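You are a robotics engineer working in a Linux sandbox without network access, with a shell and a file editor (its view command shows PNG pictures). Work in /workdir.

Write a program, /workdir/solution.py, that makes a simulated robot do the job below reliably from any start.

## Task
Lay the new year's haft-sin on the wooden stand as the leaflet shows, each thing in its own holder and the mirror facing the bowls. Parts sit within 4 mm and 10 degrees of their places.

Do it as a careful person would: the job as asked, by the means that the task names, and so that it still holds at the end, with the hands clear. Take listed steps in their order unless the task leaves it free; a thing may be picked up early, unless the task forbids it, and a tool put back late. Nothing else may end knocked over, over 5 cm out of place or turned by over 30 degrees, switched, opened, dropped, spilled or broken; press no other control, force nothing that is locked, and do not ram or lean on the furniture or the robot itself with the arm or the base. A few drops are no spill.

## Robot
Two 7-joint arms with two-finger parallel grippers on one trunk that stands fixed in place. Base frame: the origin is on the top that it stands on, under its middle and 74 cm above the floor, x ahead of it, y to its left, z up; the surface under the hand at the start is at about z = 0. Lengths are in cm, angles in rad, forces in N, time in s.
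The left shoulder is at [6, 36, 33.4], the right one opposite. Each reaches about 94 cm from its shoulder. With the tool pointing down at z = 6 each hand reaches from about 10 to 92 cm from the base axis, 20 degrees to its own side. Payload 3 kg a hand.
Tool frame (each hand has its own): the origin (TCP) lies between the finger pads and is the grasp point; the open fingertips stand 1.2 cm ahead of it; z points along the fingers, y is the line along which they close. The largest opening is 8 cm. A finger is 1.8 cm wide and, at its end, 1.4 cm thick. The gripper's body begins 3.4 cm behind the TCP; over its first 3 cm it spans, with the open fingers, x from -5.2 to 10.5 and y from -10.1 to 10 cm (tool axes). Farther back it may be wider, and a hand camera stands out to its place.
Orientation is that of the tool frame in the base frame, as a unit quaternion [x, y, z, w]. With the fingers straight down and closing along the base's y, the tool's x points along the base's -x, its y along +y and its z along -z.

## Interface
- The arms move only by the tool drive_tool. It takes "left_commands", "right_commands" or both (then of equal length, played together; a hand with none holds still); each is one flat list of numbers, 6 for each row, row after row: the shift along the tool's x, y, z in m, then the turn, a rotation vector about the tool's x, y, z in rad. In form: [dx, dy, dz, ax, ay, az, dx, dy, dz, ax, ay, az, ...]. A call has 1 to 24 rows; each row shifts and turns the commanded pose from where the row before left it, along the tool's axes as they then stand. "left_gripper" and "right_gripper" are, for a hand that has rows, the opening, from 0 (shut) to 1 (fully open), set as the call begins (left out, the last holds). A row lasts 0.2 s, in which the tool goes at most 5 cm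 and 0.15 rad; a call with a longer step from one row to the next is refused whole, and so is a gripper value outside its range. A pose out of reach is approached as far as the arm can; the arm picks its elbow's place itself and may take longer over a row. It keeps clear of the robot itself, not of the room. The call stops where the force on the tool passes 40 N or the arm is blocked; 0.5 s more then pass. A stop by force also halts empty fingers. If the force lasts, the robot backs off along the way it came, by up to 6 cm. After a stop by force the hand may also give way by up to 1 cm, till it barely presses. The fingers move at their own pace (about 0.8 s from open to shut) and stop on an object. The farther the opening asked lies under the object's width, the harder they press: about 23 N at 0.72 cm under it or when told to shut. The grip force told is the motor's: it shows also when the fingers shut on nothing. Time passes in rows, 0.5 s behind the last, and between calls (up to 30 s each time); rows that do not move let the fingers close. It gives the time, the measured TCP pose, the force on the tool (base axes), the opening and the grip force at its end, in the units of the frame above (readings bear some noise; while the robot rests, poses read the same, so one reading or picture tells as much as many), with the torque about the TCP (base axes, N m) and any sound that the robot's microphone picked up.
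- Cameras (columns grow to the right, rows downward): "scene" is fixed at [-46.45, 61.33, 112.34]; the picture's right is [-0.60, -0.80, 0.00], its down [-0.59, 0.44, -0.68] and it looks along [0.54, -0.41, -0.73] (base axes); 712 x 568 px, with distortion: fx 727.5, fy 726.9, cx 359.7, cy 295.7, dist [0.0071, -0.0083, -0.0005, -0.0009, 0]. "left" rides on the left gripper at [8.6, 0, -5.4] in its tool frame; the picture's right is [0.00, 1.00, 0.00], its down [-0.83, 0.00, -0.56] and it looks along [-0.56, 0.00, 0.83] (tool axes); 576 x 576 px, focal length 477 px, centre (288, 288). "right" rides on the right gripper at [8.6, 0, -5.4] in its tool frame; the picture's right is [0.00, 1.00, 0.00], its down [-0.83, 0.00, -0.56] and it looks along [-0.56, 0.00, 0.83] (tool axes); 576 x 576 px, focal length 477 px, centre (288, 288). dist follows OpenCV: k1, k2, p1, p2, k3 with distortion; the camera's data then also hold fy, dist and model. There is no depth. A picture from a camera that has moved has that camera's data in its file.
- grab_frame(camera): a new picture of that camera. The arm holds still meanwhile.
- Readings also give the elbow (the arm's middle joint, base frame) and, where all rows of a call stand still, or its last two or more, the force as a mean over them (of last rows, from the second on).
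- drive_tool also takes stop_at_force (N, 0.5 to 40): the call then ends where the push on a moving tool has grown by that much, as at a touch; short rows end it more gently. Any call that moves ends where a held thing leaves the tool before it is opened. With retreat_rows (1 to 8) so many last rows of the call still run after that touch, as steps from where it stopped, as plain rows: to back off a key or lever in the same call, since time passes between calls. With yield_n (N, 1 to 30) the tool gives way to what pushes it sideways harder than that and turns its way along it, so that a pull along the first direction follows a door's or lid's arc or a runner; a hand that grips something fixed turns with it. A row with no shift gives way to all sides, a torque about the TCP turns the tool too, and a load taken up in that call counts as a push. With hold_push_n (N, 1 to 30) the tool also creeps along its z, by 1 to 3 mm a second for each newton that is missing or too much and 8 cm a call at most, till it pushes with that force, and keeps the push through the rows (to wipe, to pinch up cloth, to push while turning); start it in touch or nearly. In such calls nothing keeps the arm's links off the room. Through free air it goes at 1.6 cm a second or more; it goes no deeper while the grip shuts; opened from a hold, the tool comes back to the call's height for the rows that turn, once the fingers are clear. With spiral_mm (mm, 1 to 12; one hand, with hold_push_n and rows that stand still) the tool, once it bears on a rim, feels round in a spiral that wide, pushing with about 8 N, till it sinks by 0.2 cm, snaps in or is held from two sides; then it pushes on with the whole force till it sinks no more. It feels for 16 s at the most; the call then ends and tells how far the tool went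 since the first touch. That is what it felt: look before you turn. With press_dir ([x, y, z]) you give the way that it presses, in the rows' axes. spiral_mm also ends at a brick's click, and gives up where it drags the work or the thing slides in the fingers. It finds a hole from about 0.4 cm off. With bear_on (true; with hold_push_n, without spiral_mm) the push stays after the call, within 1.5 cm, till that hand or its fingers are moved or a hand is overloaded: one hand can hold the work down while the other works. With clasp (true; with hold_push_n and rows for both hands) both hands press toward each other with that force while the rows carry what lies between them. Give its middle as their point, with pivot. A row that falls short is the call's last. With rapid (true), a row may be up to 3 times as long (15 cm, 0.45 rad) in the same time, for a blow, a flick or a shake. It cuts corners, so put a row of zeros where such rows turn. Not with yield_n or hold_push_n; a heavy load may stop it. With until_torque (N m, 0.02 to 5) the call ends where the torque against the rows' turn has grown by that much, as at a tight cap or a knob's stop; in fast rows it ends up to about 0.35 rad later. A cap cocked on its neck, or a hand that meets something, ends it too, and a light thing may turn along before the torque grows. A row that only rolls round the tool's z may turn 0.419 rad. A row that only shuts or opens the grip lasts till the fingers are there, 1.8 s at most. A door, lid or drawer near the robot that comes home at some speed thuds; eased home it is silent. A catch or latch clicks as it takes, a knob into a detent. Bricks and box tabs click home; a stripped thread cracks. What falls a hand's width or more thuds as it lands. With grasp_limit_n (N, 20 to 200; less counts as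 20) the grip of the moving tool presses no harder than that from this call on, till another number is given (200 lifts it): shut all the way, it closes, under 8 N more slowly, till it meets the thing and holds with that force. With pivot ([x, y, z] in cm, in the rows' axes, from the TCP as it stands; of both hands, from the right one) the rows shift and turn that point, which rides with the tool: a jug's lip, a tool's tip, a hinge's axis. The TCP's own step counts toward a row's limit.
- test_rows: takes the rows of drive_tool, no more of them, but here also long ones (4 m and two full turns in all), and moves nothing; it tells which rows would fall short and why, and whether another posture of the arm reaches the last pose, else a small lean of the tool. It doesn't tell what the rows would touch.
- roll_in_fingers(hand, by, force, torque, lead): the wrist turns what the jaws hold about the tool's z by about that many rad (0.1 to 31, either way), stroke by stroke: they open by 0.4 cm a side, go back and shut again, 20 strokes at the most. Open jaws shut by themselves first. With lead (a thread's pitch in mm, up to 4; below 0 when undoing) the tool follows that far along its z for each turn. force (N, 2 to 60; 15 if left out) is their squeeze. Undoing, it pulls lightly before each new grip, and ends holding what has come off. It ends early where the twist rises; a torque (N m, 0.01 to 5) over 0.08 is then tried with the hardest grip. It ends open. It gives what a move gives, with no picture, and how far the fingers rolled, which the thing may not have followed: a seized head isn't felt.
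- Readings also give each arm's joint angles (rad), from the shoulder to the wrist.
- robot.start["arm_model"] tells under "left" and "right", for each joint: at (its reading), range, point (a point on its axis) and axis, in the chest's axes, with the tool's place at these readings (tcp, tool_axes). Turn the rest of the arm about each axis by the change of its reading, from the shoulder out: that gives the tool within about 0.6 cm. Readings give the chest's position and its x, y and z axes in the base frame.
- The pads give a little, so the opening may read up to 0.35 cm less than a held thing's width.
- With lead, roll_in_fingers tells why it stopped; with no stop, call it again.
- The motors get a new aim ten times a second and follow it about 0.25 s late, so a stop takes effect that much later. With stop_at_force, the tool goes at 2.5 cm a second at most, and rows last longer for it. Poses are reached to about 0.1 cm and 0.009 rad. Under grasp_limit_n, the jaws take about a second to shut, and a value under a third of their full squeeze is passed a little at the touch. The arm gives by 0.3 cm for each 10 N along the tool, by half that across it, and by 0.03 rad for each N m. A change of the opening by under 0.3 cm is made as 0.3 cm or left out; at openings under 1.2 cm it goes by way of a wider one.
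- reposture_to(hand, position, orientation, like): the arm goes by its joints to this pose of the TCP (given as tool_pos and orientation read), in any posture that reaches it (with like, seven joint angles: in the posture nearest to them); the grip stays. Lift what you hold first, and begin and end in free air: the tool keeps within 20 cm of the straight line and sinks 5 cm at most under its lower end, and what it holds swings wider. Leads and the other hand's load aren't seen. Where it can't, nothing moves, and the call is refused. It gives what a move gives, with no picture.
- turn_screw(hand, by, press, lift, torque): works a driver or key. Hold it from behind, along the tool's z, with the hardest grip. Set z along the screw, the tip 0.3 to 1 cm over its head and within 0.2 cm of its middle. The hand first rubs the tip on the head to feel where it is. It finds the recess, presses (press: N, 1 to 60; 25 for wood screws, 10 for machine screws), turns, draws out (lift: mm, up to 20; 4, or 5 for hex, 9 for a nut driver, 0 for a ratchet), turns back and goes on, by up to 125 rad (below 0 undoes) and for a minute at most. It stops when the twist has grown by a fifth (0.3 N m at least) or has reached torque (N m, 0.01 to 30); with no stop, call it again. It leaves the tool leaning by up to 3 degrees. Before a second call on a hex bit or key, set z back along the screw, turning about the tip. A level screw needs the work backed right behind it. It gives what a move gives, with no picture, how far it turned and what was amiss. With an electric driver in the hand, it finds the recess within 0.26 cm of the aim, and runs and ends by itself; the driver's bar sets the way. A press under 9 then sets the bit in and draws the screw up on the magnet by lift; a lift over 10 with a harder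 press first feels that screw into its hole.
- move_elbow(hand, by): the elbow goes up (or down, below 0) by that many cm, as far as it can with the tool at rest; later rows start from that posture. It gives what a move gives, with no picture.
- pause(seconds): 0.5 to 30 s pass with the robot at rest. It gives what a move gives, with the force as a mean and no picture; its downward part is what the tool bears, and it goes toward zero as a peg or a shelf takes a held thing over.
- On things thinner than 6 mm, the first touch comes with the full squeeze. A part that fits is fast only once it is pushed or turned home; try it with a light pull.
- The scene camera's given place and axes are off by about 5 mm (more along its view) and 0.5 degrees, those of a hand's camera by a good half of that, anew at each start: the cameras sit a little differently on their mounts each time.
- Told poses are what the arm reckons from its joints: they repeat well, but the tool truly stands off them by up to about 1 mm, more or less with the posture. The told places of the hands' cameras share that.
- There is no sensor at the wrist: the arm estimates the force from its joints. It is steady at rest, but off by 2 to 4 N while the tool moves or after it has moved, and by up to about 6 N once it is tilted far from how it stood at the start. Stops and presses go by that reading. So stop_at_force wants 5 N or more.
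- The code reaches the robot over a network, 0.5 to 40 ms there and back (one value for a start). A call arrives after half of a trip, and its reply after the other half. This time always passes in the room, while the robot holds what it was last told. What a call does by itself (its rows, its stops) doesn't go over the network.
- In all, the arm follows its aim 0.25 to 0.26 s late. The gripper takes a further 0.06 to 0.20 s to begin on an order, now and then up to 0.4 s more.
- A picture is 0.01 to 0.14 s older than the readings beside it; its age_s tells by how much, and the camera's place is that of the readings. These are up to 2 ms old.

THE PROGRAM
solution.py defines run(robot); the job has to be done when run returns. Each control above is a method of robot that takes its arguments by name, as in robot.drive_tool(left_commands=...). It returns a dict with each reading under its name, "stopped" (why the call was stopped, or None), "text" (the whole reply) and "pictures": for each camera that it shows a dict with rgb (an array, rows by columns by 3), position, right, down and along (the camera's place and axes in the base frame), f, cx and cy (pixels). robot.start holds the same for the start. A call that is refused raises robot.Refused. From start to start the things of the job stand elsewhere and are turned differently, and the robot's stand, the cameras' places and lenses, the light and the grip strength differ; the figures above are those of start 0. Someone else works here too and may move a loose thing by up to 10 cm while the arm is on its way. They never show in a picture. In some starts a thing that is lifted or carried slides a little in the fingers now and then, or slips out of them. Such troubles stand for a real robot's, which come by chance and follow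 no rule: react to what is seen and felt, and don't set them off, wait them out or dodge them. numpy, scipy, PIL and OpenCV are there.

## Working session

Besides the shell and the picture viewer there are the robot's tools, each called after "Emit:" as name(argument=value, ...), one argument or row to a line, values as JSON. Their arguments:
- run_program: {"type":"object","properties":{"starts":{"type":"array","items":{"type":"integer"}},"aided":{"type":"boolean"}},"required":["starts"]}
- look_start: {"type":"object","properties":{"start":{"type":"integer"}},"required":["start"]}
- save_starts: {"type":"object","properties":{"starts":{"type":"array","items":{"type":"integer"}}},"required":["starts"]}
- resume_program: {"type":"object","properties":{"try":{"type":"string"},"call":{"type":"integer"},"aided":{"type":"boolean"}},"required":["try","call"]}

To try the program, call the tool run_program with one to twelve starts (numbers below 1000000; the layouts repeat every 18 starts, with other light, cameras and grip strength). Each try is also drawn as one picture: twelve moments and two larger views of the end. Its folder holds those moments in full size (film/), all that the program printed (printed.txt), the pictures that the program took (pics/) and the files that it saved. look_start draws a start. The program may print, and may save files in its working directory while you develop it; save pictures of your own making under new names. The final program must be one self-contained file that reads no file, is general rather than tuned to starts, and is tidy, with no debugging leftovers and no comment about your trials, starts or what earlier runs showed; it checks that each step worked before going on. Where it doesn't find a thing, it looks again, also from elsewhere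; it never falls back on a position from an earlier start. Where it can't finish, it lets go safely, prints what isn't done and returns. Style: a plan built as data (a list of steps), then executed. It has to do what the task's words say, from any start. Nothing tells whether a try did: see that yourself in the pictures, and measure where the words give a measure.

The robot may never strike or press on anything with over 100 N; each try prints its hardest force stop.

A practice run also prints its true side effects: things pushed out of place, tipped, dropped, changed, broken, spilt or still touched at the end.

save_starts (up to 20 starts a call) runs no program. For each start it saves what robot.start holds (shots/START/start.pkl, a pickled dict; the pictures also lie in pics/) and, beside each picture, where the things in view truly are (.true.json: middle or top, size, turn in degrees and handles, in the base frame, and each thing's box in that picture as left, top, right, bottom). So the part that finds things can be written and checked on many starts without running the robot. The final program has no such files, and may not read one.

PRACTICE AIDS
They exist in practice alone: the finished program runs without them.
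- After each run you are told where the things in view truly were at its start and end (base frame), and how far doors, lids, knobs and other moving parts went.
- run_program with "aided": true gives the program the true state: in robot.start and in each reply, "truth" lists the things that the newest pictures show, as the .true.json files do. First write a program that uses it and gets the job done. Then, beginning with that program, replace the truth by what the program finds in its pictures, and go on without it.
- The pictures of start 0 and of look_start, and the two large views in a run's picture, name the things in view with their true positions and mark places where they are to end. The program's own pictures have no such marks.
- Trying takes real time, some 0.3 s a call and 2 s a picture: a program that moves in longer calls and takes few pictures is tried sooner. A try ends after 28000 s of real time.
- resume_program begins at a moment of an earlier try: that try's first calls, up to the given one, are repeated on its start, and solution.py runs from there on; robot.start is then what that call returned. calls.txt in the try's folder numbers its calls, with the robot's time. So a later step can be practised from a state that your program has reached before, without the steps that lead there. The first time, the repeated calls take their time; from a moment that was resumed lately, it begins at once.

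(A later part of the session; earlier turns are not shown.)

```bash
cd /workdir; cat dev/p6_scene.py; cat dev/x_fall.py; cat dev/t_mc.py; cat dev/falls.json
```

```text
# ------------------------------------------------------------------------------ looking about

# Views of the table, for the left hand and mirrored for the right: target, distance, yaw, lean.
SURVEY = [((50, 16, 0), 58, 0, -15), ((18, 18, 0), 55, 0, -45), ((18, 56, 0), 55, 40, -35),
          ((50, 52, 0), 58, 10, -15)]
STAND_VIEWS = [(70, -22), (0, -5), (-90, -15), (-160, -28)]
SEARCH_SPOTS = grid([8, 28, 48, 66], np.linspace(-66, 66, 7), [0])
UNSEEN = {"leaflet": box((45, 80), (-90, 90), (0, 27)),       # where these may be till they are found
          "mirror": box((-5, 80), (-90, 90), (0, 18))}
MOVABLE = [name for name, kind in KINDS.items() if kind.grip]
FINDING_ORDER = [["stand"], ["leaflet"], ["rack"], ["egg rest"], ["mirror"], MOVABLE]


@dataclass
class Outlook:
    """A posture to look from."""
    cost: float
    along: np.ndarray              # the way that the camera looks
    joints: np.ndarray


class Scene:
    """What is known of the table, and the looks of the empty hands that keep it up to date."""

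    def __init__(self, robot):
        readings = dict(robot.start)
        self.arms = [Arm(robot, readings, side) for side in ("left", "right")]
        self.things, self.last_seen = [], {}

    def named(self, name):
        return next((thing for thing in self.things if thing.name == name), None)

    def missing(self, names):
        return [name for name in names
                if sum(thing.name == name for thing in self.things) < KINDS[name].count]

    def lose(self, thing, place):
        self.things.remove(thing)
        self.last_seen[thing.name] = np.array([*place[:2], 2.0])

    def other(self, arm):
        return self.arms[arm is self.arms[0]]

    def room_along(self, arm, postures):
        """The room that the arm has in these postures: to the robot, and to everything else."""
        idle = self.other(arm)
        standing = [solid for thing in self.things for solid in thing.solids()]
        standing += [solid for name, solid in UNSEEN.items() if not self.named(name)]
        return arm.chain.room(postures, MAST + idle.chain.solids(idle.joints), [TABLE, *WALL, *standing])

    def travel(self, arm, q):
        """Take the empty hand to a posture, over everything on the table; tells whether it could."""
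        def cost(way):
            own, world = (excused(room) for room in self.room_along(arm, way))
            return crowding(own - 1.5, world).max() + 0.01 * len(way)

        if arm.tool[2, 3] < TRAVEL_HEIGHT - 1:
            arm.drive([at_height(arm.tool, TRAVEL_HEIGHT)])
        if arm.gap < OPEN - 0.2:
            arm.set_gap(OPEN)
        tried = []
        while np.abs(arm.joints - q).max() > 0.03:
            ways = joint_ways(arm.joints, q)
            for count in (5, len(ways)):
                costs = [np.inf if i in tried else cost(way) for i, way in enumerate(ways[:count])]
                if min(costs) < np.inf:
                    break
            tried.append(np.argmin(costs))
            if min(costs) == np.inf or len(tried) > 4:
                return False
            if arm.swing(ways[tried[-1]]):
                break
        return True

    def take_over(self, arm):
        """Get the other arm out of this one's way."""
        if np.abs(self.other(arm).joints - PARKED).max() > 0.3:
            self.travel(self.other(arm), PARKED)

    def ease(self, arm, postures):
        """What it costs to look from these postures; endless where there is too little room."""
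        own, world = self.room_along(arm, postures)
        return 2 * arm.chain.strain(postures) + crowding(own - 1.5, world - 1.0)

    def look_from(self, arm, target, distance, yaw, lean):
        """A list with the view from there, or an empty one if the arm can't get there."""
        self.take_over(arm)
        postures = arm.chain.postures(viewpoint(target, distance, yaw * arm.sign * DEG, lean * DEG)[None])[1]
        for q in postures:
            if self.ease(arm, q[None])[0] < np.inf and self.travel(arm, q):
                return [picture(arm)]
        return []

    def outlooks(self, arm, target, distances, leans, screens=()):
        """Postures with a free sight of the target, the easiest first."""
        screens = [*screens, *MAST, *[solid for one in self.arms for solid in one.chain.foot]]
        screens += [solid for thing in self.things for solid in thing.solids()
                    if not thing.kind.floor and np.linalg.norm((thing.middle - target)[:2]) > 2]
        sides = grid(distances, np.arange(-180, 180, 15) * DEG, np.array(leans) * DEG)
        tools = np.array([viewpoint(target, *side) for side in sides])
        index, postures = arm.chain.postures(tools)
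        before_mast = tools[index, 0, 3] > -2
        index, postures = index[before_mast], postures[before_mast]
        if not len(index):
            return []
        sights = np.linspace(target, moved(tools[index], CAMERA_AT[None])[:, 0], 30, axis=1)[:, 2:]
        screened = squeeze(clearance(sights, screens), 0.5, 3)
        costs = self.ease(arm, postures) + 0.1 * sides[index, 0] + 2 * screened
        return [Outlook(costs[i], tools[index[i], :3, :3] @ CAMERA_ALONG, postures[i])
                for i in np.argsort(costs) if costs[i] < np.inf]

    def views_from(self, arm, outlooks, count, apart, views=()):
        """These views and more, up to the count, from the first outlooks that are this angle apart."""
        views = list(views)
        for outlook in outlooks:
            new = all(outlook.along @ view.frame[:3, 2] < np.cos(apart) for view in views)
            if len(views) < count and new and self.travel(arm, outlook.joints):
                views.append(picture(arm))
        return views

    def look_round(self, target, count, distances=(38, 48)):
        """Up to this many views of a place, from sides that are well apart."""
        views = []
        for arm in sorted(self.arms, key=lambda arm: abs(np.linalg.norm(target - arm.chain.shoulder) - 50)):
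            if len(views) < count:
                self.take_over(arm)
                outlooks = self.outlooks(arm, target, distances, (0, -15))
                views = self.views_from(arm, outlooks, count, 30 * DEG, views)
        return views

    def confirmed(self, thing):
        """Whether a sighting is good, or else is borne out by a closer look."""
        views = self.look_round(thing.middle, 2) if thing.kind.grip and thing.quality < SURE else []
        if views:
            seen = remeasured(views, thing, self.things, 0.7)
            thing.frame, thing.quality = seen.frame, seen.quality
        return thing.quality > FOUND

    def take_stock(self, names, views):
        """Enter what the views show of these kinds, and look for the rest where they show least."""
        def enter(views):
            for group in FINDING_ORDER:
                found = find(views, self.missing(name for name in group if name in names), self.things, HINT)
                self.things += [thing for thing in found if self.confirmed(thing)]

        def coverage(spot):
            return sum(view.shows(Thing("apple", pose(spot)), self.things) > 0.9 for view in views)

        enter(views)
        for spot in sorted(SEARCH_SPOTS, key=coverage) if self.missing(names) else ():
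            enter(self.look_round(spot, 2))
            if not self.missing(names):
                return

    def survey(self):
        """Find the stand, set the cameras right by its holders, and find everything round it."""
        for arm in self.arms:
            back = shifted(arm.tool, (min(0, 58 - arm.tool[0, 3]), 0, 2))
            arm.drive([back, at_height(back, 40)])
        for arm in sorted(self.arms, key=lambda arm: -arm.sign * arm.tool[1, 3]):
            self.travel(arm, PARKED)
        views = [view for arm in self.arms for target, *rest in SURVEY
                 for view in self.look_from(arm, np.array(target) * (1, arm.sign, 1), *rest)]
        self.take_stock(["stand"], views)
        stand = self.named("stand")
        if not stand:
            raise DeadEnd("the stand was not found")
        top = stand.place + STAND_TOP * UP
        for arm in self.arms[::-1]:
            close = [view for side in STAND_VIEWS for view in self.look_from(arm, top, 42, *side)]
            fit = calibrate(close, stand) if len(close) > 1 else None
            if not fit or fit.agreed < 0.6:
                raise DeadEnd("the stand's holders could not be made out")
            stand.frame = arm.stand = fit.frame
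            views += close
        self.take_stock(KINDS, views)

    def search(self, name):
        """Look for a thing, upright or fallen: where it was last seen, then all over the table."""
        near = self.last_seen.get(name, self.named("stand").place)
        for spot in [near, *sorted(SEARCH_SPOTS, key=lambda spot: np.linalg.norm(spot - near))]:
            for glimpsed in glimpses(self.look_round(spot, 2), name, self.things)[:1]:
                views = self.look_round(glimpsed.middle, 3, (30, 38, 48))
                seen = find_anyhow(views, name, self.things)
                if seen:
                    self.things.append(seen)
                    for view in views:
                        self.refresh(view, but=seen)
                    return
        raise DeadEnd(f"the {name} was not found")

    def find_lost(self):
        while self.missing(MOVABLE):
            self.search(self.missing(MOVABLE)[0])

    def refresh(self, view, but=None):
        """Bring the loose things up to date with a view; gives those that it should show but doesn't."""
        unsure = [thing for thing in self.things if thing.kind.grip and not thing.holder and thing is not but]
        gone = []
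        for thing in unsure[:]:
            if view.shows(thing, self.things) > 0.7 and view.depth(thing.middle) < 65:
                seen = remeasured([view], thing, self.things, 0.5)
                if seen.there:
                    thing.frame = seen.frame
                    unsure.remove(thing)
                else:
                    gone.append(thing)
        sure = [thing for thing in self.things if thing not in unsure]
        for seen in find([view], {thing.name for thing in unsure}, sure):
            thing = min((thing for thing in unsure if thing.name == seen.name),
                        key=lambda thing: np.linalg.norm(thing.place - seen.place))
            if (not lies(thing.frame) and np.linalg.norm(thing.place - seen.place) < 13
                    and (thing in gone or seen.quality > 0.8 and view.depth(seen.middle) < 65)):
                thing.frame = seen.frame
                gone = [other for other in gone if other is not thing]
        return gone

    def review_stand(self, count):
        """Look whether the stand is still in its place, and follow it if not; gives the views."""
        stand = self.named("stand")
        views = self.look_round(stand.place + STAND_TOP * UP, count)
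        guesses = [stand, *find(views, ["stand"], [])] if views else []
        seen = max((measured(views, guess, self.things, (0.5, 0.5, 0, 0, 0, DEG)) for guess in guesses),
                   key=lambda seen: seen.agreed, default=stand)
        shift = seen.frame @ np.linalg.inv(stand.frame)
        if seen.quality > FOUND and np.linalg.norm(seen.place - stand.place) + 20 * abs(heading(shift)) > 0.3:
            for thing in [stand, *[thing for thing in self.things if thing.holder]]:
                thing.frame = shift @ thing.frame
            for arm in self.arms:
                arm.stand = shift @ arm.stand
        return views

    def stand_shift(self, view, near):
        """The move that takes the stand, round a pose on it, to where the view shows it."""
        stand = self.named("stand")
        seen, pushed = (measured([view], replace(stand, frame=view.arm.stand), self.things,
                                 (size, size, 0.08, 0, 0, 1.4 * size * DEG), near) for size in (0.15, 0.4))
        return (pushed if pushed.agreed > seen.agreed + 0.1 else seen).frame @ np.linalg.inv(stand.frame)


def excused(room):
    """The room along a way, with what its two ends lack made up near them."""
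    first, last = LINK_ROOM + 0.5 - room[[0, -1]]
    fading = 0.15 * np.arange(len(room))
    return room + np.maximum(first - fading, last - fading[::-1]).clip(0)


def picture(arm):
    """A view from the arm's camera, once the arm has come to rest."""
    arm.call("pause", seconds=0.5)
    return View(arm, arm.robot.grab_frame(camera=arm.side)["pictures"][arm.side])


# practice: the normal job, but my own hand lets chosen things fall (once each), to exercise the recovery
import os,json,tracer,hs
from tracer import *
S=int(os.getcwd().split('start')[-1].split('_')[0]); rng=np.random.default_rng(S)
TODO=json.load(open('/workdir/dev/falls.json'))[str(S)]
opick=Job.pick
def pick(job,route,th):
    held=opick(job,route,th); arm=route.arm
    if th.name in TODO and not lies(th.frame):
        TODO.remove(th.name)
        up=shifted(arm.tool,(*rng.uniform(-.3,.3,2),rng.uniform(4,7)))
        arm.drive([up],stride=1.5)
        turn=rng.choice([-1,1])*rng.uniform(.25,.5) if th.name!='wheatgrass' else rng.uniform(.35,.5)
        if th.name!='mirror': arm.drive([shifted(up,UP)@pose(turn=(0,turn,0))],swing=.1)
        else: arm.drive([shifted(up,(*rng.uniform(-.5,.5,2),0))])
        arm.drive([shifted(arm.tool,3*UP)],stride=1.5,gap=th.kind.width+1.5); arm.call('pause',seconds=1); arm.drive([shifted(arm.tool,8*UP)]); arm.set_gap(0)
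        say('  TROUBLE OWN DROP',th.name,arm.tool[:3,3])
    return held
Job.pick=pick
def run(robot): tracer.run(robot)
# Monte Carlo of the planner on fallen things: t_mc.py first last
from t_plan import *
from multiprocessing import Pool
REST={'wheatgrass':[93],'apple':[68,120,180],'yellow egg':[99],'blue egg':[99],'candle':[90],'garlic':[60,135],'vinegar':[60,180],'sumac':[60,157],'oleaster':[60,152],'samanu':[60,170],'coins':[60,165]}
STEPS=[1,2,3,3,3,4,5,6,6,7,7,8,9,10,11,12]
def lying(kind,xy,t,az,z=0):
    F=pose((*xy,0),az*UP)@pose(turn=(0,t*DEG,0))@pose(-kind.middle); return shifted(F,(z-kind.lowest(F))*UP)
def case(n):
    rng=np.random.default_rng(n); s=n%18; arms,things=setup(s); stand=[t for t in things if t.name=='stand'][0]; k=STEPS[rng.integers(len(STEPS))]
    for i,step in enumerate(PLAN[:k+1]):
        c=[t for t in things if t.name==step['thing'] and not t.holder]
        h=HOLDERS[step['holder']]; goal=stand.frame@pose((h.x,h.y,STAND_TOP))
        if not c:
            if i==k: return None
            continue
        th=min(c,key=lambda t:np.linalg.norm(t.place-goal[:3,3]))
        if i<k: th.frame=goal; th.holder=step['holder']
    sol=WALL+MAST+[x for a in arms for x in a.chain.foot]+[x for t in things if t is not th for x in t.solids()]
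    for _ in range(200):
        a=rng.uniform(0,7); F=lying(th.kind,th.place[:2]+12*np.sqrt(rng.random())*np.array([np.cos(a),np.sin(a)]),rng.choice(REST[th.name]),rng.uniform(0,7))
        if clearance(np.vstack([moved(F,th.kind.hull),*[x.at(F).filling()*.6+.4*replace(th,frame=F).middle for x in th.kind.solids]]),sol)>0.05 and abs(F[1,3])<70: break
    th.frame=F; return arms,things,th,goal
def go(n):
    c=case(n)
    if not c: return
    arms,things,th,goal=c; t0=time.process_time(); out=[f"{n} {th.name} {th.middle[:2].round(0)} t{tilt(th.frame)/DEG:.0f} az{azimuth(th.frame)/DEG:.0f}:"]; ok=False
    import signal
    def alarm(*a): raise TimeoutError
    signal.signal(signal.SIGALRM,alarm); signal.alarm(240)
    try: ok=chain(arms,things,th,goal,out)
    except TimeoutError: out.append('TIMEOUT')
    signal.alarm(0)
    print(*out,'ok' if ok else 'FAIL ****','%.0fs'%(time.process_time()-t0),flush=True)
def chain(arms,things,th,goal,out):
    ok=False
    for move in range(7):
        rs=[] if toppled(th) else plan_routes(arms,th,goal,things)
        if rs: ok=True; out.append(f'lay{np.array(rs[0].hold.leans).round(2)/DEG//1}'); break
        d=next(detours(arms,th,goal,things),None)
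        if not d: break
        m,spot=d; r=plan_routes(arms,m,spot,things)[0]; m.holder=None
        F=r.release@r.hold.held(m,r.hold.tool(m,r.carry[0,3])); t=tilt(F)/DEG; mid=replace(m,frame=F).middle
        out.append(f'{"" if m is th else m.name}>{mid[:2].round(0)}{"~" if lies(spot) else ""}({r.hold.leans[0]/DEG:.0f},{r.hold.leans[1]/DEG:.0f})t{t:.0f}')
        if spot is goal or lies(spot): m.frame=F
        elif t<=max(m.kind.steady+8,3): m.frame=pose((*F[:2,3],0))
        else: m.frame=lying(m.kind,mid[:2],REST[m.name][0],azimuth(F))
    return ok
if __name__=='__main__':
    a=sys.argv[1:]; ns=range(int(a[0]),int(a[1])) if a[0]!='-' else map(int,a[1:])
    with Pool(2) as p: p.map(go,ns,1)
{"110":["candle","yellow egg","apple"],"111":["wheatgrass","blue egg","sumac"],"112":["candle","blue egg","garlic"],
 "113":["wheatgrass","yellow egg","apple"],"114":["candle","yellow egg","blue egg"],"115":["wheatgrass","apple","blue egg"]}
```

```bash
cd /workdir; cat dev/p2_arm.py
```

```text
# ------------------------------------------------------------------------------ the arms

CAMERA_AT = np.array([8.6, 0.0, -5.45])
CAMERA_ALONG = np.array([-0.562, 0.0, 0.827])
HAND_BODY = np.vstack([
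    grid([-1.9, 1.9], np.linspace(-10, 10, 15), [-3.5, -5.7, -8, -10.2]),
    grid([0], np.linspace(-10.1, 10.1, 15), [-3.4]), grid([0], [-10.1, 10.1], [-5.7, -8, -10.2]),
    grid([-5.2, -2.8], [-1.6, 0, 1.6], [-4.4, -6.3, -8.2]),
    *[grid([x], [-1.4, 1.4], [z]) for x, z in ((7.6, -6.3), (9.8, -4.8), (11.3, -7.1), (9.1, -8.6))],
    grid([4, 6], [0], [-7.6]), circle(4.4, -11, count=10), circle(4.4, -14.5, count=10),
    grid([-3, 3], [-9, -6, 6, 9], [-11, -14.5])])
HAND_HULL = np.vstack([grid([-1.9, 1.9], np.linspace(-10, 10, 5), [-3.5, -10.2]),
                       grid([-5.2, 11.3], [-1.6, 1.6], [-4.6, -8.4]), grid([0], [-5.4, 5.4], [1.2]),
                       grid([-3, 3], [-9, 9], [-14.5])])
LINK_RADII = np.array([6.5, 6.5, 6.2, 6.2, 6.2, 6.0, 6.0, 6.2, 6.0, 5.2, 3.5, 6.0, 5.5, 4.6, 5.0, 5.0])
FOREARM = slice(7, None)           # the balls of LINK_RADII that could meet the arm's own foot
JOINT_MARGIN = 0.06
ARM_MARGIN = 1.6                   # by which the robot keeps its arms apart
PARKED = np.array([-1.5, 0, 0, 1.9, 0, 1.4, -0.75])    # joints of an idle arm, swung out to its side
RAISED = np.array([-0.45, 0, 2.0, 0, 1.6])             # middle joints that hold the hand high
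OPEN = 8.0
OPEN_PAD = np.array([(-0.875, 0.02, -0.6), (-0.875, 0.02, 0.9), (0.875, 0.02, 0.9), (0.875, 0.96, 0.9),
                     (0.875, 0.96, -0.49), (-0.875, 0.86, -0.6)]) + (0, OPEN / 2, 0)
OPEN_PADS = Kind([OPEN_PAD, OPEN_PAD * (1, -1, 1)], [], {}, vivid=1.0)


def finger_points(gap):
    """Points round both fingers in the tool's frame at this opening."""
    cuts = [grid([-half, half], gap / 2 + np.array([inner, outer]), [z])
            for z, half, inner, outer in ((1.2, 0.9, 0, 1.35), (0.2, 0.9, 0, 1.5), (-0.8, 0.9, 0, 1.7),
                                          (-2.0, 1.05, 0.6, 2.5), (-3.2, 1.05, 0.6, 2.65))]
    one = np.vstack(cuts)
    return np.vstack([one, one * (1, -1, 1)])


def hand_points(gap):
    return np.vstack([HAND_BODY, finger_points(gap)])


class Chain:
    """Kinematics of one arm, for many postures at once."""

    def __init__(self, start, side):
        model = start["arm_model"][side]
        axes, origin = np.array(start["chest axes"]).T, np.array(start["chest position"])
        self.zero, self.limits = np.array(model["at"]), np.array(model["range"])
        self.points = np.array(model["point"]) @ axes.T + origin
        self.axes = np.array(model["axis"]) @ axes.T
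        self.axes /= np.linalg.norm(self.axes, axis=1, keepdims=True)
        self.cross = np.array([np.cross(np.eye(3), axis) for axis in self.axes])
        self.tool = pose(axes @ model["tcp"] + origin,
                         Rotation.from_matrix(axes @ np.array(model["tool_axes"]).T).as_rotvec())
        self.shoulder = self.points[0]
        foot = self.shoulder[:2]
        self.foot = [post(7.5, (0, 14), foot), post(6.2, (0, self.shoulder[2]), foot),
                     box(foot[0] + np.array([-16, 2]), foot[1] + np.array([-9.5, 9.5]), (0, 9))]

    def forward(self, q):
        """The tool's poses, and each joint's point and axis."""
        frame = np.tile(np.eye(4), (len(q), 1, 1))
        points, axes = np.empty((2, len(q), 7, 3))
        for i, (point, axis, cross) in enumerate(zip(self.points, self.axes, self.cross)):
            points[:, i] = frame[:, :3, :3] @ point + frame[:, :3, 3]
            axes[:, i] = frame[:, :3, :3] @ axis
            angle = (q[:, i] - self.zero[i])[:, None, None]
            joint = np.tile(np.eye(4), (len(q), 1, 1))
            joint[:, :3, :3] += np.sin(angle) * cross + (1 - np.cos(angle)) * (cross @ cross)
            joint[:, :3, 3] = point - joint[:, :3, :3] @ point
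            frame = frame @ joint
        return frame @ self.tool, points, axes

    def balls(self, q):
        """The tool's poses and the centres of the balls (LINK_RADII) that cover the links."""
        tool, points, axes = self.forward(q)
        shoulder, upper, elbow, wrist, last = (points[:, i] for i in (1, 2, 3, 5, 6))
        back = axes[:, 4] * np.sign((axes[:, 4] * (elbow - wrist)).sum(1, keepdims=True))
        side, ahead = -axes[:, 5] * np.sign(self.shoulder[1]), tool[:, :3, 2]
        centres = [shoulder + 7 * axes[:, 1], shoulder - 7 * axes[:, 1],
                   *[shoulder + part * (upper - shoulder) for part in (0.35, 0.55, 0.75)],
                   elbow + 5.5 * axes[:, 3], elbow - 5.5 * axes[:, 3],
                   wrist + 30 * back, wrist + 22 * back, wrist + 16 * back + 5 * side,
                   wrist + 9 * back + 9 * side, wrist + 7 * side, wrist,
                   last - 5 * ahead, last - 10.7 * ahead, last - 14.5 * ahead]
        return tool, np.stack(centres, 1)

    def strain(self, q):
        """Grows steeply as joints near their limits, and mildly as the elbow swings out."""
        share = (q - self.limits.mean(1)) / (np.ptp(self.limits, axis=1) / 2)
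        return (share ** 10).sum(-1) + 0.15 * q[..., 2] ** 2

    def step(self, q, target, relax=0.0):
        """One least step of the joints towards the targets; gives it and the miss before it."""
        tool, points, axes = self.forward(q)
        twist = Rotation.from_matrix(target[:, :3, :3] @ np.swapaxes(tool[:, :3, :3], 1, 2))
        miss = np.c_[(target[:, :3, 3] - tool[:, :3, 3]) / 40, twist.as_rotvec()]
        jacobian = np.concatenate([np.cross(axes, tool[:, None, :3, 3] - points) / 40, axes], 2)
        low, high = self.limits[:, 0] + JOINT_MARGIN, self.limits[:, 1] - JOINT_MARGIN
        share = (q - self.limits.mean(1)) / (np.ptp(self.limits, axis=1) / 2)
        wish = -relax * (3 * share ** 9 + 0.3 * q * np.eye(7)[2])
        free = np.ones_like(q)
        for _ in range(2):
            usable = jacobian * free[..., None]
            gram = np.swapaxes(usable, 1, 2) @ usable + 1e-3 * np.eye(6)
            left = miss - (wish[:, None] @ usable)[:, 0]
            change = wish * free + (usable @ np.linalg.solve(gram, left[..., None]))[..., 0]
            free = free * np.where((q + change < low) | (q + change > high), 0.05, 1)
        change /= np.maximum(1, np.abs(change).max(1, keepdims=True) / 0.5)
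        return np.clip(q + change, low, high), 40 * np.linalg.norm(miss, axis=1)

    def postures(self, targets):
        """Easy postures that reach the targets: their target's index, and their joints."""
        toward = targets[:, :2, 3] - self.shoulder[:2]
        swing = np.arctan2(toward[:, 1], toward[:, 0]) * self.axes[0, 2]
        seeds = np.array([(0, 0, 0, 2.2, roll, 1.0, twist)
                          for roll in (0, 1.5, -1.5) for twist in (-2.4, 0.8)])
        q = (seeds + swing[:, None, None] * np.eye(7)[0]).reshape(-1, 7)
        index = np.repeat(np.arange(len(targets)), len(seeds))
        for relax in [0.0] * 6 + [0.25] * 16 + [0.0] * 5:
            q, miss = self.step(q, targets[index], relax)
        kept = []
        for i in np.argsort(self.strain(q)):
            first = index[i] * len(seeds)
            twins = (k for k in kept if first <= k < first + len(seeds))
            if miss[i] < 0.1 and all(np.abs(q[i] - q[k]).max() > 0.8 for k in twins):
                kept.append(i)
        return index[kept], q[kept]

    def follow(self, q, paths):
        """The joints along paths (n, steps, 4, 4) of the tool, and whether they keep to them."""
        along, kept = [], np.ones(len(q), bool)
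        for targets in np.swapaxes(paths, 0, 1):
            before = q
            for _ in range(4):
                q, miss = self.step(q, targets)
            kept &= (miss < 0.3) & (np.abs(q - before).max(1) < 1.0)
            along.append(q)
        return np.stack(along, 1), kept

    def room(self, q, parts, solids, low=()):
        """How far the arm keeps from itself and the robot's other parts, and how far from solids.

        Only the links, not the hand, have to keep clear of what is low.
        """
        tool, centres = self.balls(q.reshape(-1, 7))
        hand = moved(tool, HAND_HULL)
        to_links = np.linalg.norm(hand[:, :, None] - centres[:, None, :5], axis=3) - LINK_RADII[:5]
        own = np.min([to_links.min((1, 2)), clearance(hand, self.foot, ARM_MARGIN),
                      clearance(centres[:, FOREARM], self.foot, LINK_RADII[FOREARM]),
                      clearance(hand, parts), clearance(centres, parts, LINK_RADII)], 0)
        world = np.minimum(clearance(hand, solids), clearance(centres, [*solids, *low], LINK_RADII))
        return own.reshape(q.shape[:-1]), world.reshape(q.shape[:-1])

    def solids(self, q):
        """The whole arm in this posture, as something for the other arm to keep clear of."""
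        tool, centres = self.balls(q[None])
        hand = box((-5.5, 11.5), (-10.2, 10.2), (-15, 1.2)).at(tool[0])
        parts = self.foot + [hand] + [ball(*one) for one in zip(centres[0], LINK_RADII)]
        return [replace(part, grown=part.grown + ARM_MARGIN) for part in parts]


class Arm:
    """One arm of the robot: its readings and its moves."""

    def __init__(self, robot, readings, side):
        self.robot, self.readings, self.side = robot, readings, side
        self.sign = 1 if side == "left" else -1
        self.chain = Chain(robot.start, side)
        self.camera_fix, self.white = np.eye(4), np.full(3, np.log(180), np.float32)
        self.camera_mount = np.linalg.inv(self.tool) @ camera_frame(robot.start["pictures"][side])
        self.stand = None          # the stand's frame as this arm reckons it

    @property
    def tool(self):
        turn = Rotation.from_quat(self.readings[self.side + "_orientation"]).as_rotvec()
        return pose(self.readings[self.side + "_tool_pos"], turn)

    @property
    def joints(self):
        return np.array(self.readings[self.side + "_joint angles"])

    @property
    def gap(self):
        return self.readings[self.side + "_finger_gap"]

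    def call(self, control, **arguments):
        try:
            reply = getattr(self.robot, control)(**arguments)
        except self.robot.Refused as refusal:
            raise Trouble(f"the {self.side} arm refused a move: {refusal}") from None
        self.readings.update(reply)
        return reply

    def rows(self, path, stride, swing):
        """Rows that take the tool through the poses, each no longer than stride and swing."""
        rows, at = [], self.tool
        for target, longest in zip(path, np.broadcast_to(stride, len(path))):
            shift, turn = target[:3, 3] - at[:3, 3], turn_between(at, target)
            count = int(max(np.linalg.norm(shift) / longest, np.linalg.norm(turn) / swing)) + 1
            for _ in range(count):
                rows.append([*(shift / count @ at[:3, :3] / 100), *(turn / count)])
                at = shifted(at @ pose(turn=turn / count), shift / count)
        return np.array(rows)

    def drive(self, path, stride=4.0, swing=0.13, gap=None, **options):
        """Move the tool through the poses; gives the reason if the robot stopped on the way."""
        rows = self.rows(path, stride, swing)
        if gap is not None:
            options[self.side + "_gripper"] = min(gap / 8, 1.0)
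        for part in np.array_split(rows, -(-len(rows) // 24)):
            reply = self.call("drive_tool", **{self.side + "_commands": part.ravel().tolist()}, **options)
            if reply["stopped"]:
                return reply["stopped"]
        return None

    def move(self, path, **options):
        """Move through free air; anything but arriving is trouble."""
        stopped = self.drive(path, **options)
        miss = np.linalg.norm(path[-1][:3, 3] - self.tool[:3, 3])
        if stopped or miss > 0.6:
            raise Trouble(f"the {self.side} hand did not arrive: {stopped or f'{miss:.1f} cm short'}")

    def can_follow(self, path):
        """Ask the robot whether its own joints would keep to the path."""
        rows = self.rows(path, stride=100, swing=2).ravel().tolist()
        try:
            return "fall short" not in self.robot.test_rows(**{self.side + "_commands": rows})["text"]
        except self.robot.Refused:
            return False

    def set_gap(self, gap):
        self.call("drive_tool", **{self.side + "_commands": [0.0] * 6,
                                   self.side + "_gripper": float(np.clip(gap / 8, 0, 1))})

    def swing(self, postures):
        """Go by the joints through the postures, in legs that are nearly straight; tells whether it did."""
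        postures = np.vstack([self.joints, postures])
        tools = self.chain.forward(postures)[0]

        def bend(values):
            return np.abs(values - np.linspace(values[0], values[-1], len(values))).max()

        at = 0
        while at < len(postures) - 1:
            at = max(last for last in range(at + 1, len(postures))
                     if bend(tools[at:last + 1, :3, 3]) < 9.0 and bend(postures[at:last + 1]) < 0.03)
            turn = Rotation.from_matrix(tools[at, :3, :3]).as_quat()
            try:
                if self.call("reposture_to", hand=self.side, position=tools[at, :3, 3].tolist(),
                             orientation=turn.tolist(), like=postures[at].tolist())["stopped"]:
                    return False
            except Trouble:
                return False
        return True


def joint_ways(start, end):
    """Postures along ways between two: straight, by a raised arm, and with some joints ahead of the rest."""
    first, half, last = (np.r_[q[0], RAISED, q[6]] for q in (start, (start + end) / 2, end))
    leading = [np.isin(np.arange(7), joints) for joints in ([], [1], [4, 5], [1, 4, 5])]
    roundabout = [[np.where(out, first, start), first, last, np.where(back, last, end)]
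                  for out, back in product(leading, leading)]
    for lift in np.outer([0, -0.2, -0.45], leading[1]):
        roundabout += [[np.r_[start[0], end[1:]] + lift, end + lift],
                       [start + lift, np.r_[end[0], start[1:]] + lift]]
    return [np.vstack([np.linspace(a, b, int(np.abs(a - b).max() / 0.08) + 2)[1:]
                       for a, b in zip([start, *stops], [*stops, end]) if np.any(a != b)])
            for stops in [[], [half], [first], [last], *roundabout]]


def camera_frame(picture):
    out = pose(picture["position"])
    out[:3, :3] = np.array([picture["right"], picture["down"], picture["along"]]).T
    return out


def viewpoint(target, distance, yaw, lean):
    """The tool pose at which its camera looks at the target from this far."""
    tool = tool_pose([0, 0, 0, yaw, lean])
    return shifted(tool, np.array(target) - tool[:3, :3] @ (CAMERA_AT + distance * CAMERA_ALONG))
```

```bash
cd /workdir; cat dev/t_mc1.py; sed -n 1,30p dev/t_plan.py; cat dev/sm2.sh; cat dev/tracer.py | head -120
```

```text
from t_mc import *
import hs
for n in map(int,sys.argv[1:]):
    c=case(n)
    if not c: print(n,None); continue
    arms,things,th,goal=c; print(n,th.name,th.middle,tilt(th.frame)/DEG,azimuth(th.frame)/DEG,[(t.name,t.place[:2].round(0).tolist()) for t in things if t is not th and np.linalg.norm(t.place-th.place)<(25 if t.kind.grip else 35)])
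    low=[TABLE]+[s for o in things if o is not th for s in o.solids()]; standing=WALL+MAST+low
    solids={arm:(MAST+idle.chain.solids(PARKED),WALL,low) for arm,idle in zip(arms,arms[::-1])}
    for g in [next_goals(arms,th,goal,things)[0],asides(arms,th,things)[0]]:
        t0=time.process_time(); holds=fallen_holds(th,g,standing); t1=time.process_time()
        tools=np.array([h.tool(th,h.yaws[0][0]) for h in holds]).reshape(-1,4,4)
        ok={i for arm in arms for i in footholds(arm,tools,solids[arm])[0]} if len(tools) else []; t2=time.process_time()
        rs=plan_routes(arms,th,g,things)
        print('  holds',len(holds),'reach',len(ok),'routes',len(rs),'%.1f %.1f %.1f'%(t1-t0,t2-t1,time.process_time()-t2),[(round(holds[i].yaws[0][0]/DEG),round(holds[i].leans[0]/DEG)) for i in list(ok)[:10]])
from devlib import *
LAY=pickle.load(open('lay.pkl','rb'))
class R: pass
def setup(s):
    r=R(); r.start=pickle.load(open(f'/workdir/shots/{s}/start.pkl','rb')); rd=dict(r.start)
    arms=[Arm(r,rd,x) for x in('left','right')]; things=[Thing(NAMES[t['name']],true_frame(t)) for t in LAY[s]]
    if not any(t.name=='stand' for t in things): things.append(Thing('stand',pose((33.2,0,0))))
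    if not any(t.name=='leaflet' for t in things): things.append(Thing('leaflet',pose((55.5,[t for t in things if t.name=='stand'][0].place[1]-32,0))))
    return arms,things
if __name__=='__main__':
  for s in map(int,sys.argv[1:]):
    arms,things=setup(s); stand=[t for t in things if t.name=='stand'][0]; out=[]; t0=time.process_time()
    for step in PLAN:
        c=[t for t in things if t.name==step['thing'] and not t.holder]
        if not c: continue
        h=HOLDERS[step['holder']]; goal=stand.frame@pose((h.x,h.y,STAND_TOP)); th=min(c,key=lambda t:np.linalg.norm(t.place-goal[:3,3]))
        rs=plan_routes(arms,th,goal,things)
        if rs: r=rs[0]; out.append(f'{th.name[:3]} {r.arm.side[0]}{r.carry[0,4]/DEG:.0f} h{r.carry[0,2]:.0f} c{r.cost:.0f}')
        else: out.append(f'**{th.name} {th.place[:2]}')
        th.frame=goal; th.holder=step['holder']
    print(s,'%.0fs'%(time.process_time()-t0),' | '.join(out),flush=True)
#!/bin/bash
# one line per run: troubles, finds, moves
for d in /workdir/runs/$1_*; do awk -v d=$(basename $d) '/TROUBLE/ && !/refused/ && !/has slipped/ {t=$0; sub(/ t [0-9].*/,"",t); sub(/ *TROUBLE /,"",t); gsub(/the /,"",t); t=substr(t,1,34); if(t!=lt) out=out " | " t; lt=t} /has slipped/ {out=out " SLIP"} /FOUND/ {s=$0; match(s,/tilt [0-9]+/); f=substr(s,RSTART+5,RLENGTH-5); match(s,/truetilt [0-9]+/); out=out " F" f "/" substr(s,RSTART+9,RLENGTH-9)} /MAKE WAY/ {out=out " MW"} /NOT SEATED/ {out=out " ns"} /stopped/ && !/TROUBLE/ && !/it sank/ {out=out " STOP"} /VERDICT/ {v=substr($0,1,90)} /^END/ {e=$0} END{print d, v, e; print "    " substr(out,1,520)}' $d/trace.txt; done
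# dev-only tracing of hs.Job
import resource,faulthandler,sys,pickle,traceback,time,numpy as np,cv2
sys.path.insert(0,'/workdir/dev')
import hs
from hs import *
from devlib import NAMES,vec
LOG=open('trace.txt','w'); VIEWS=[]; STATE={'truth':[],'n':0,'t':0,'job':None}
faulthandler.enable(LOG)
def say(*a): print(*a,file=LOG,flush=True)
class Spy:
    def __init__(s,r): s._r=r; s.start=r.start; s.Refused=r.Refused
    def __getattr__(s,n):
        f=getattr(s._r,n)
        def g(**k):
            STATE['n']+=1
            r=f(**k)
            if n=='grab_frame': STATE['truth']=r.get('truth') or []; STATE['pic']=r['pictures'][k['camera']]
            if n=='test_rows' and 'fall short' in r['text']: say('   test_rows:',r['text'][:200].replace('\n',' '))
            if r.get('time'): STATE['t']=r['time']
            if 'left the tool' in (r.get('stopped') or ''): say('   DROP at',r['left_tool_pos'] if 'left_commands' in k else r['right_tool_pos'])
            elif r.get('stopped') and not k.get('stop_at_force')==TOUCH: say('   stopped',n,r['stopped'][:75],*([r[x+y] for x in('left','right') for y in('_tool_pos','_joint angles')] if 'limit' in r['stopped'] else []))
            return r
        return g
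def true_of(th):
    tr=[t for t in STATE['truth'] if NAMES.get(t['name'])==th.name]
    return min(tr,key=lambda t:np.linalg.norm(np.array(t['centre'])-th.middle)) if tr else None
def true_err(th):
    t=true_of(th)
    if not t: return ''
    return 'err %s truetilt %s'%(np.r_[th.middle[:2]-t['centre'][:2],moved(th.frame,th.kind.hull)[:,2].min()-t['foot_top_z'][0] if lies(th.frame) else th.place[2]-t['foot_top_z'][0]],t['tilt'])
def wrap(cls,name,before=None,after=None):
    f=getattr(cls,name)
    def g(*a,**k):
        if before: before(*a,**k)
        r=f(*a,**k)
        if after: after(r,*a,**k)
        return r
    setattr(cls,name,g)
def keep(v,arm):
    v.n=len(VIEWS); VIEWS.append(dict(side=arm.side,pic=dict(STATE['pic'],rgb=cv2.imencode('.png',STATE['pic']['rgb'])[1]),gap=arm.gap,mount=arm.camera_mount,fix=arm.camera_fix.copy(),truth=STATE['truth'],fits=[],things=[(t.name,t.frame.copy(),t.holder) for t in STATE['job'].things],tool=arm.tool,call=STATE['n']))
wrap(hs,'picture',after=keep)
wrap(Scene,'__init__',before=lambda job,r:STATE.update(job=job))
def meas(r,views,thing,things,spread,pivot=None):
    names=[sys._getframe(i).f_code.co_name for i in (2,3,4)]
    caller=next(n for n in names if n not in('remeasured','<genexpr>','<listcomp>','g'))
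    if caller in('sightings','refresh','refined','worth','find_anyhow'): return
    for w in views: VIEWS[w.n]['fits'].append((caller,r.name,thing.frame.copy(),camera_frame(VIEWS[w.n]['pic'])@np.linalg.inv(w.told)@r.frame))
    P=thing.frame if pivot is None else pivot
    d=vec(np.linalg.inv(P)@r.frame@np.linalg.inv(thing.frame)@P)
    if r.name=='stand':
        if names[1]=='sight_in_hand' or caller!='stand_shift': say(f'   v{views[0].n} stand a{r.agreed:.2f} {d[:3]}')
    else: say(f'   v{[v.n for v in views]} {caller} {r.name} q{r.quality:.2f} a{r.agreed:.2f} change {d} tilt {tilt(r.frame)/DEG:.1f}',true_err(r))
wrap(hs,'measured',after=meas)
wrap(Scene,'survey',after=lambda r,job:say('survey t',STATE['t'],'views',len(VIEWS),[(t.name,round(t.quality,2)) for t in job.things if t.quality<.7],'missing',job.missing(KINDS),vec(job.named('stand').frame),*[vec(a.camera_fix) for a in job.arms]))
wrap(Job,'attempt',before=lambda job,n,h:say('LAY',n,h,'t',STATE['t'],'call',STATE['n']))
wrap(Job,'inspect',before=lambda job:say('LAY inspect t',STATE['t'],'call',STATE['n']))
wrap(Scene,'search',before=lambda job,*a:say('  SEARCH',a,job.last_seen.get(a[0])),after=lambda r,job,n:found(job.things[-1]))
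def found(th):
    say('  FOUND',th.middle,'tilt',round(tilt(th.frame)/DEG),'az',round(azimuth(th.frame)/DEG),'q%.2f a%.2f'%(th.quality,th.agreed),true_err(th),'v',len(VIEWS)-1)
    for v in VIEWS[-3:]:
        v['fits'].append(('search',th.name,th.frame.copy(),th.frame.copy()))
        if true_of(th): v['fallen']=(th.name,true_of(th))
wrap(Scene,'travel',after=lambda r,job,arm,q:r or say('   NO TRAVEL',arm.side,arm.joints,q))
wrap(Job,'line_up',after=lambda r,job,th,g:say('  route',th.name,r and (r.arm.side,r.carry[0]/[1,1,1,DEG,DEG],r.carry[-1]/[1,1,1,DEG,DEG],round(r.cost,1),r.hold.grip,round(r.hold.lift,1)),'cpu',round(time.process_time())))
wrap(Job,'pick',after=lambda r,job,route,th:say('  held',vec(r)[:3],'gap',route.arm.gap))
def inserted(r,arm,tool,rim,footed): say('   touch miss',arm.tool[:3,3]-tool[:3,3],'gap',arm.gap,'seated' if r else 'NOT SEATED')
wrap(hs,'insert',after=inserted)
wrap(Job,'watch',after=lambda r,job,arm,th,n:say('  watch',len(r)==n,[(round(np.arctan2(*(th.place-v.frame[:3,3])[1::-1])/DEG),round(np.arcsin(unit(v.frame[:3,3]-th.place)[2])/DEG)) for v in r]))
def sat(r,job,th,holder,views,spread):
    if views: say('  sits',r,th.name,'off',th.middle-moved(job.goal(holder),th.kind.middle[None])[0],'tilt %.1f q%.2f'%(tilt(th.frame)/DEG,th.quality))
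wrap(Job,'sits',after=sat)
wrap(Job,'make_way',before=lambda *a:say('  MAKE WAY'))
oi=Trouble.__init__
def ti(s,*a):
    say('  TROUBLE',*a,'t',STATE.get('t'),'call',STATE['n'],*([x.gap for x in STATE['job'].arms] if 'fingers' in a[0] else []))
    oi(s,*a)
Trouble.__init__=ti
DeadEnd.__init__=lambda s,*a:(say('  TROUBLE DEADEND',*a),Exception.__init__(s,*a))[1]
def verdict():
    """true errors of the things against their holders, from the newest truths"""
    last={}
    for v in VIEWS:
        for t in v['truth']:
            n=NAMES.get(t['name'])
            if n=='candle': n+='L' if t['centre'][1]>STATE['job'].named('stand').place[1] else 'R'
            last[n]=t
    if 'stand' not in last: return
    S=true_stand=pose((*last['stand']['centre'][:2],0),(0,0,(last['stand']['yaw']+90)*DEG)); out=[]; ok=True
    for st in PLAN:
        n=st['thing']+({'left socket':'L','right socket':'R'}.get(st['holder'],'')); h=HOLDERS[st['holder']]
        if n not in last: out.append(n+' unseen'); ok=False; continue
        t=last[n]; e=np.r_[np.array(t['centre'][:2])-moved(S,np.array([[h.x,h.y,0]]))[0,:2],t['foot_top_z'][0]-1.8]
        if np.linalg.norm(e)>.21 or t['tilt']>3: out.append(f"{n} {e} tilt {t['tilt']}")
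        ok&=np.linalg.norm(e)<.4 and t['tilt']<10
    say('VERDICT','ok' if ok else 'BAD',last['stand']['centre'],*out)
def run(robot,main=None):
    t0=time.process_time()
    try: (main or hs.run)(Spy(robot))
    except Exception: say(traceback.format_exc()[-900:]); print(traceback.format_exc()[-150:])
    try: verdict()
    except Exception: say(traceback.format_exc()[-300:])
    say('END t',STATE.get('t'),'cpu',round(time.process_time()-t0),'views',len(VIEWS),'MB',resource.getrusage(0).ru_maxrss//1024); pickle.dump(VIEWS,open('views.pkl','wb'))
```

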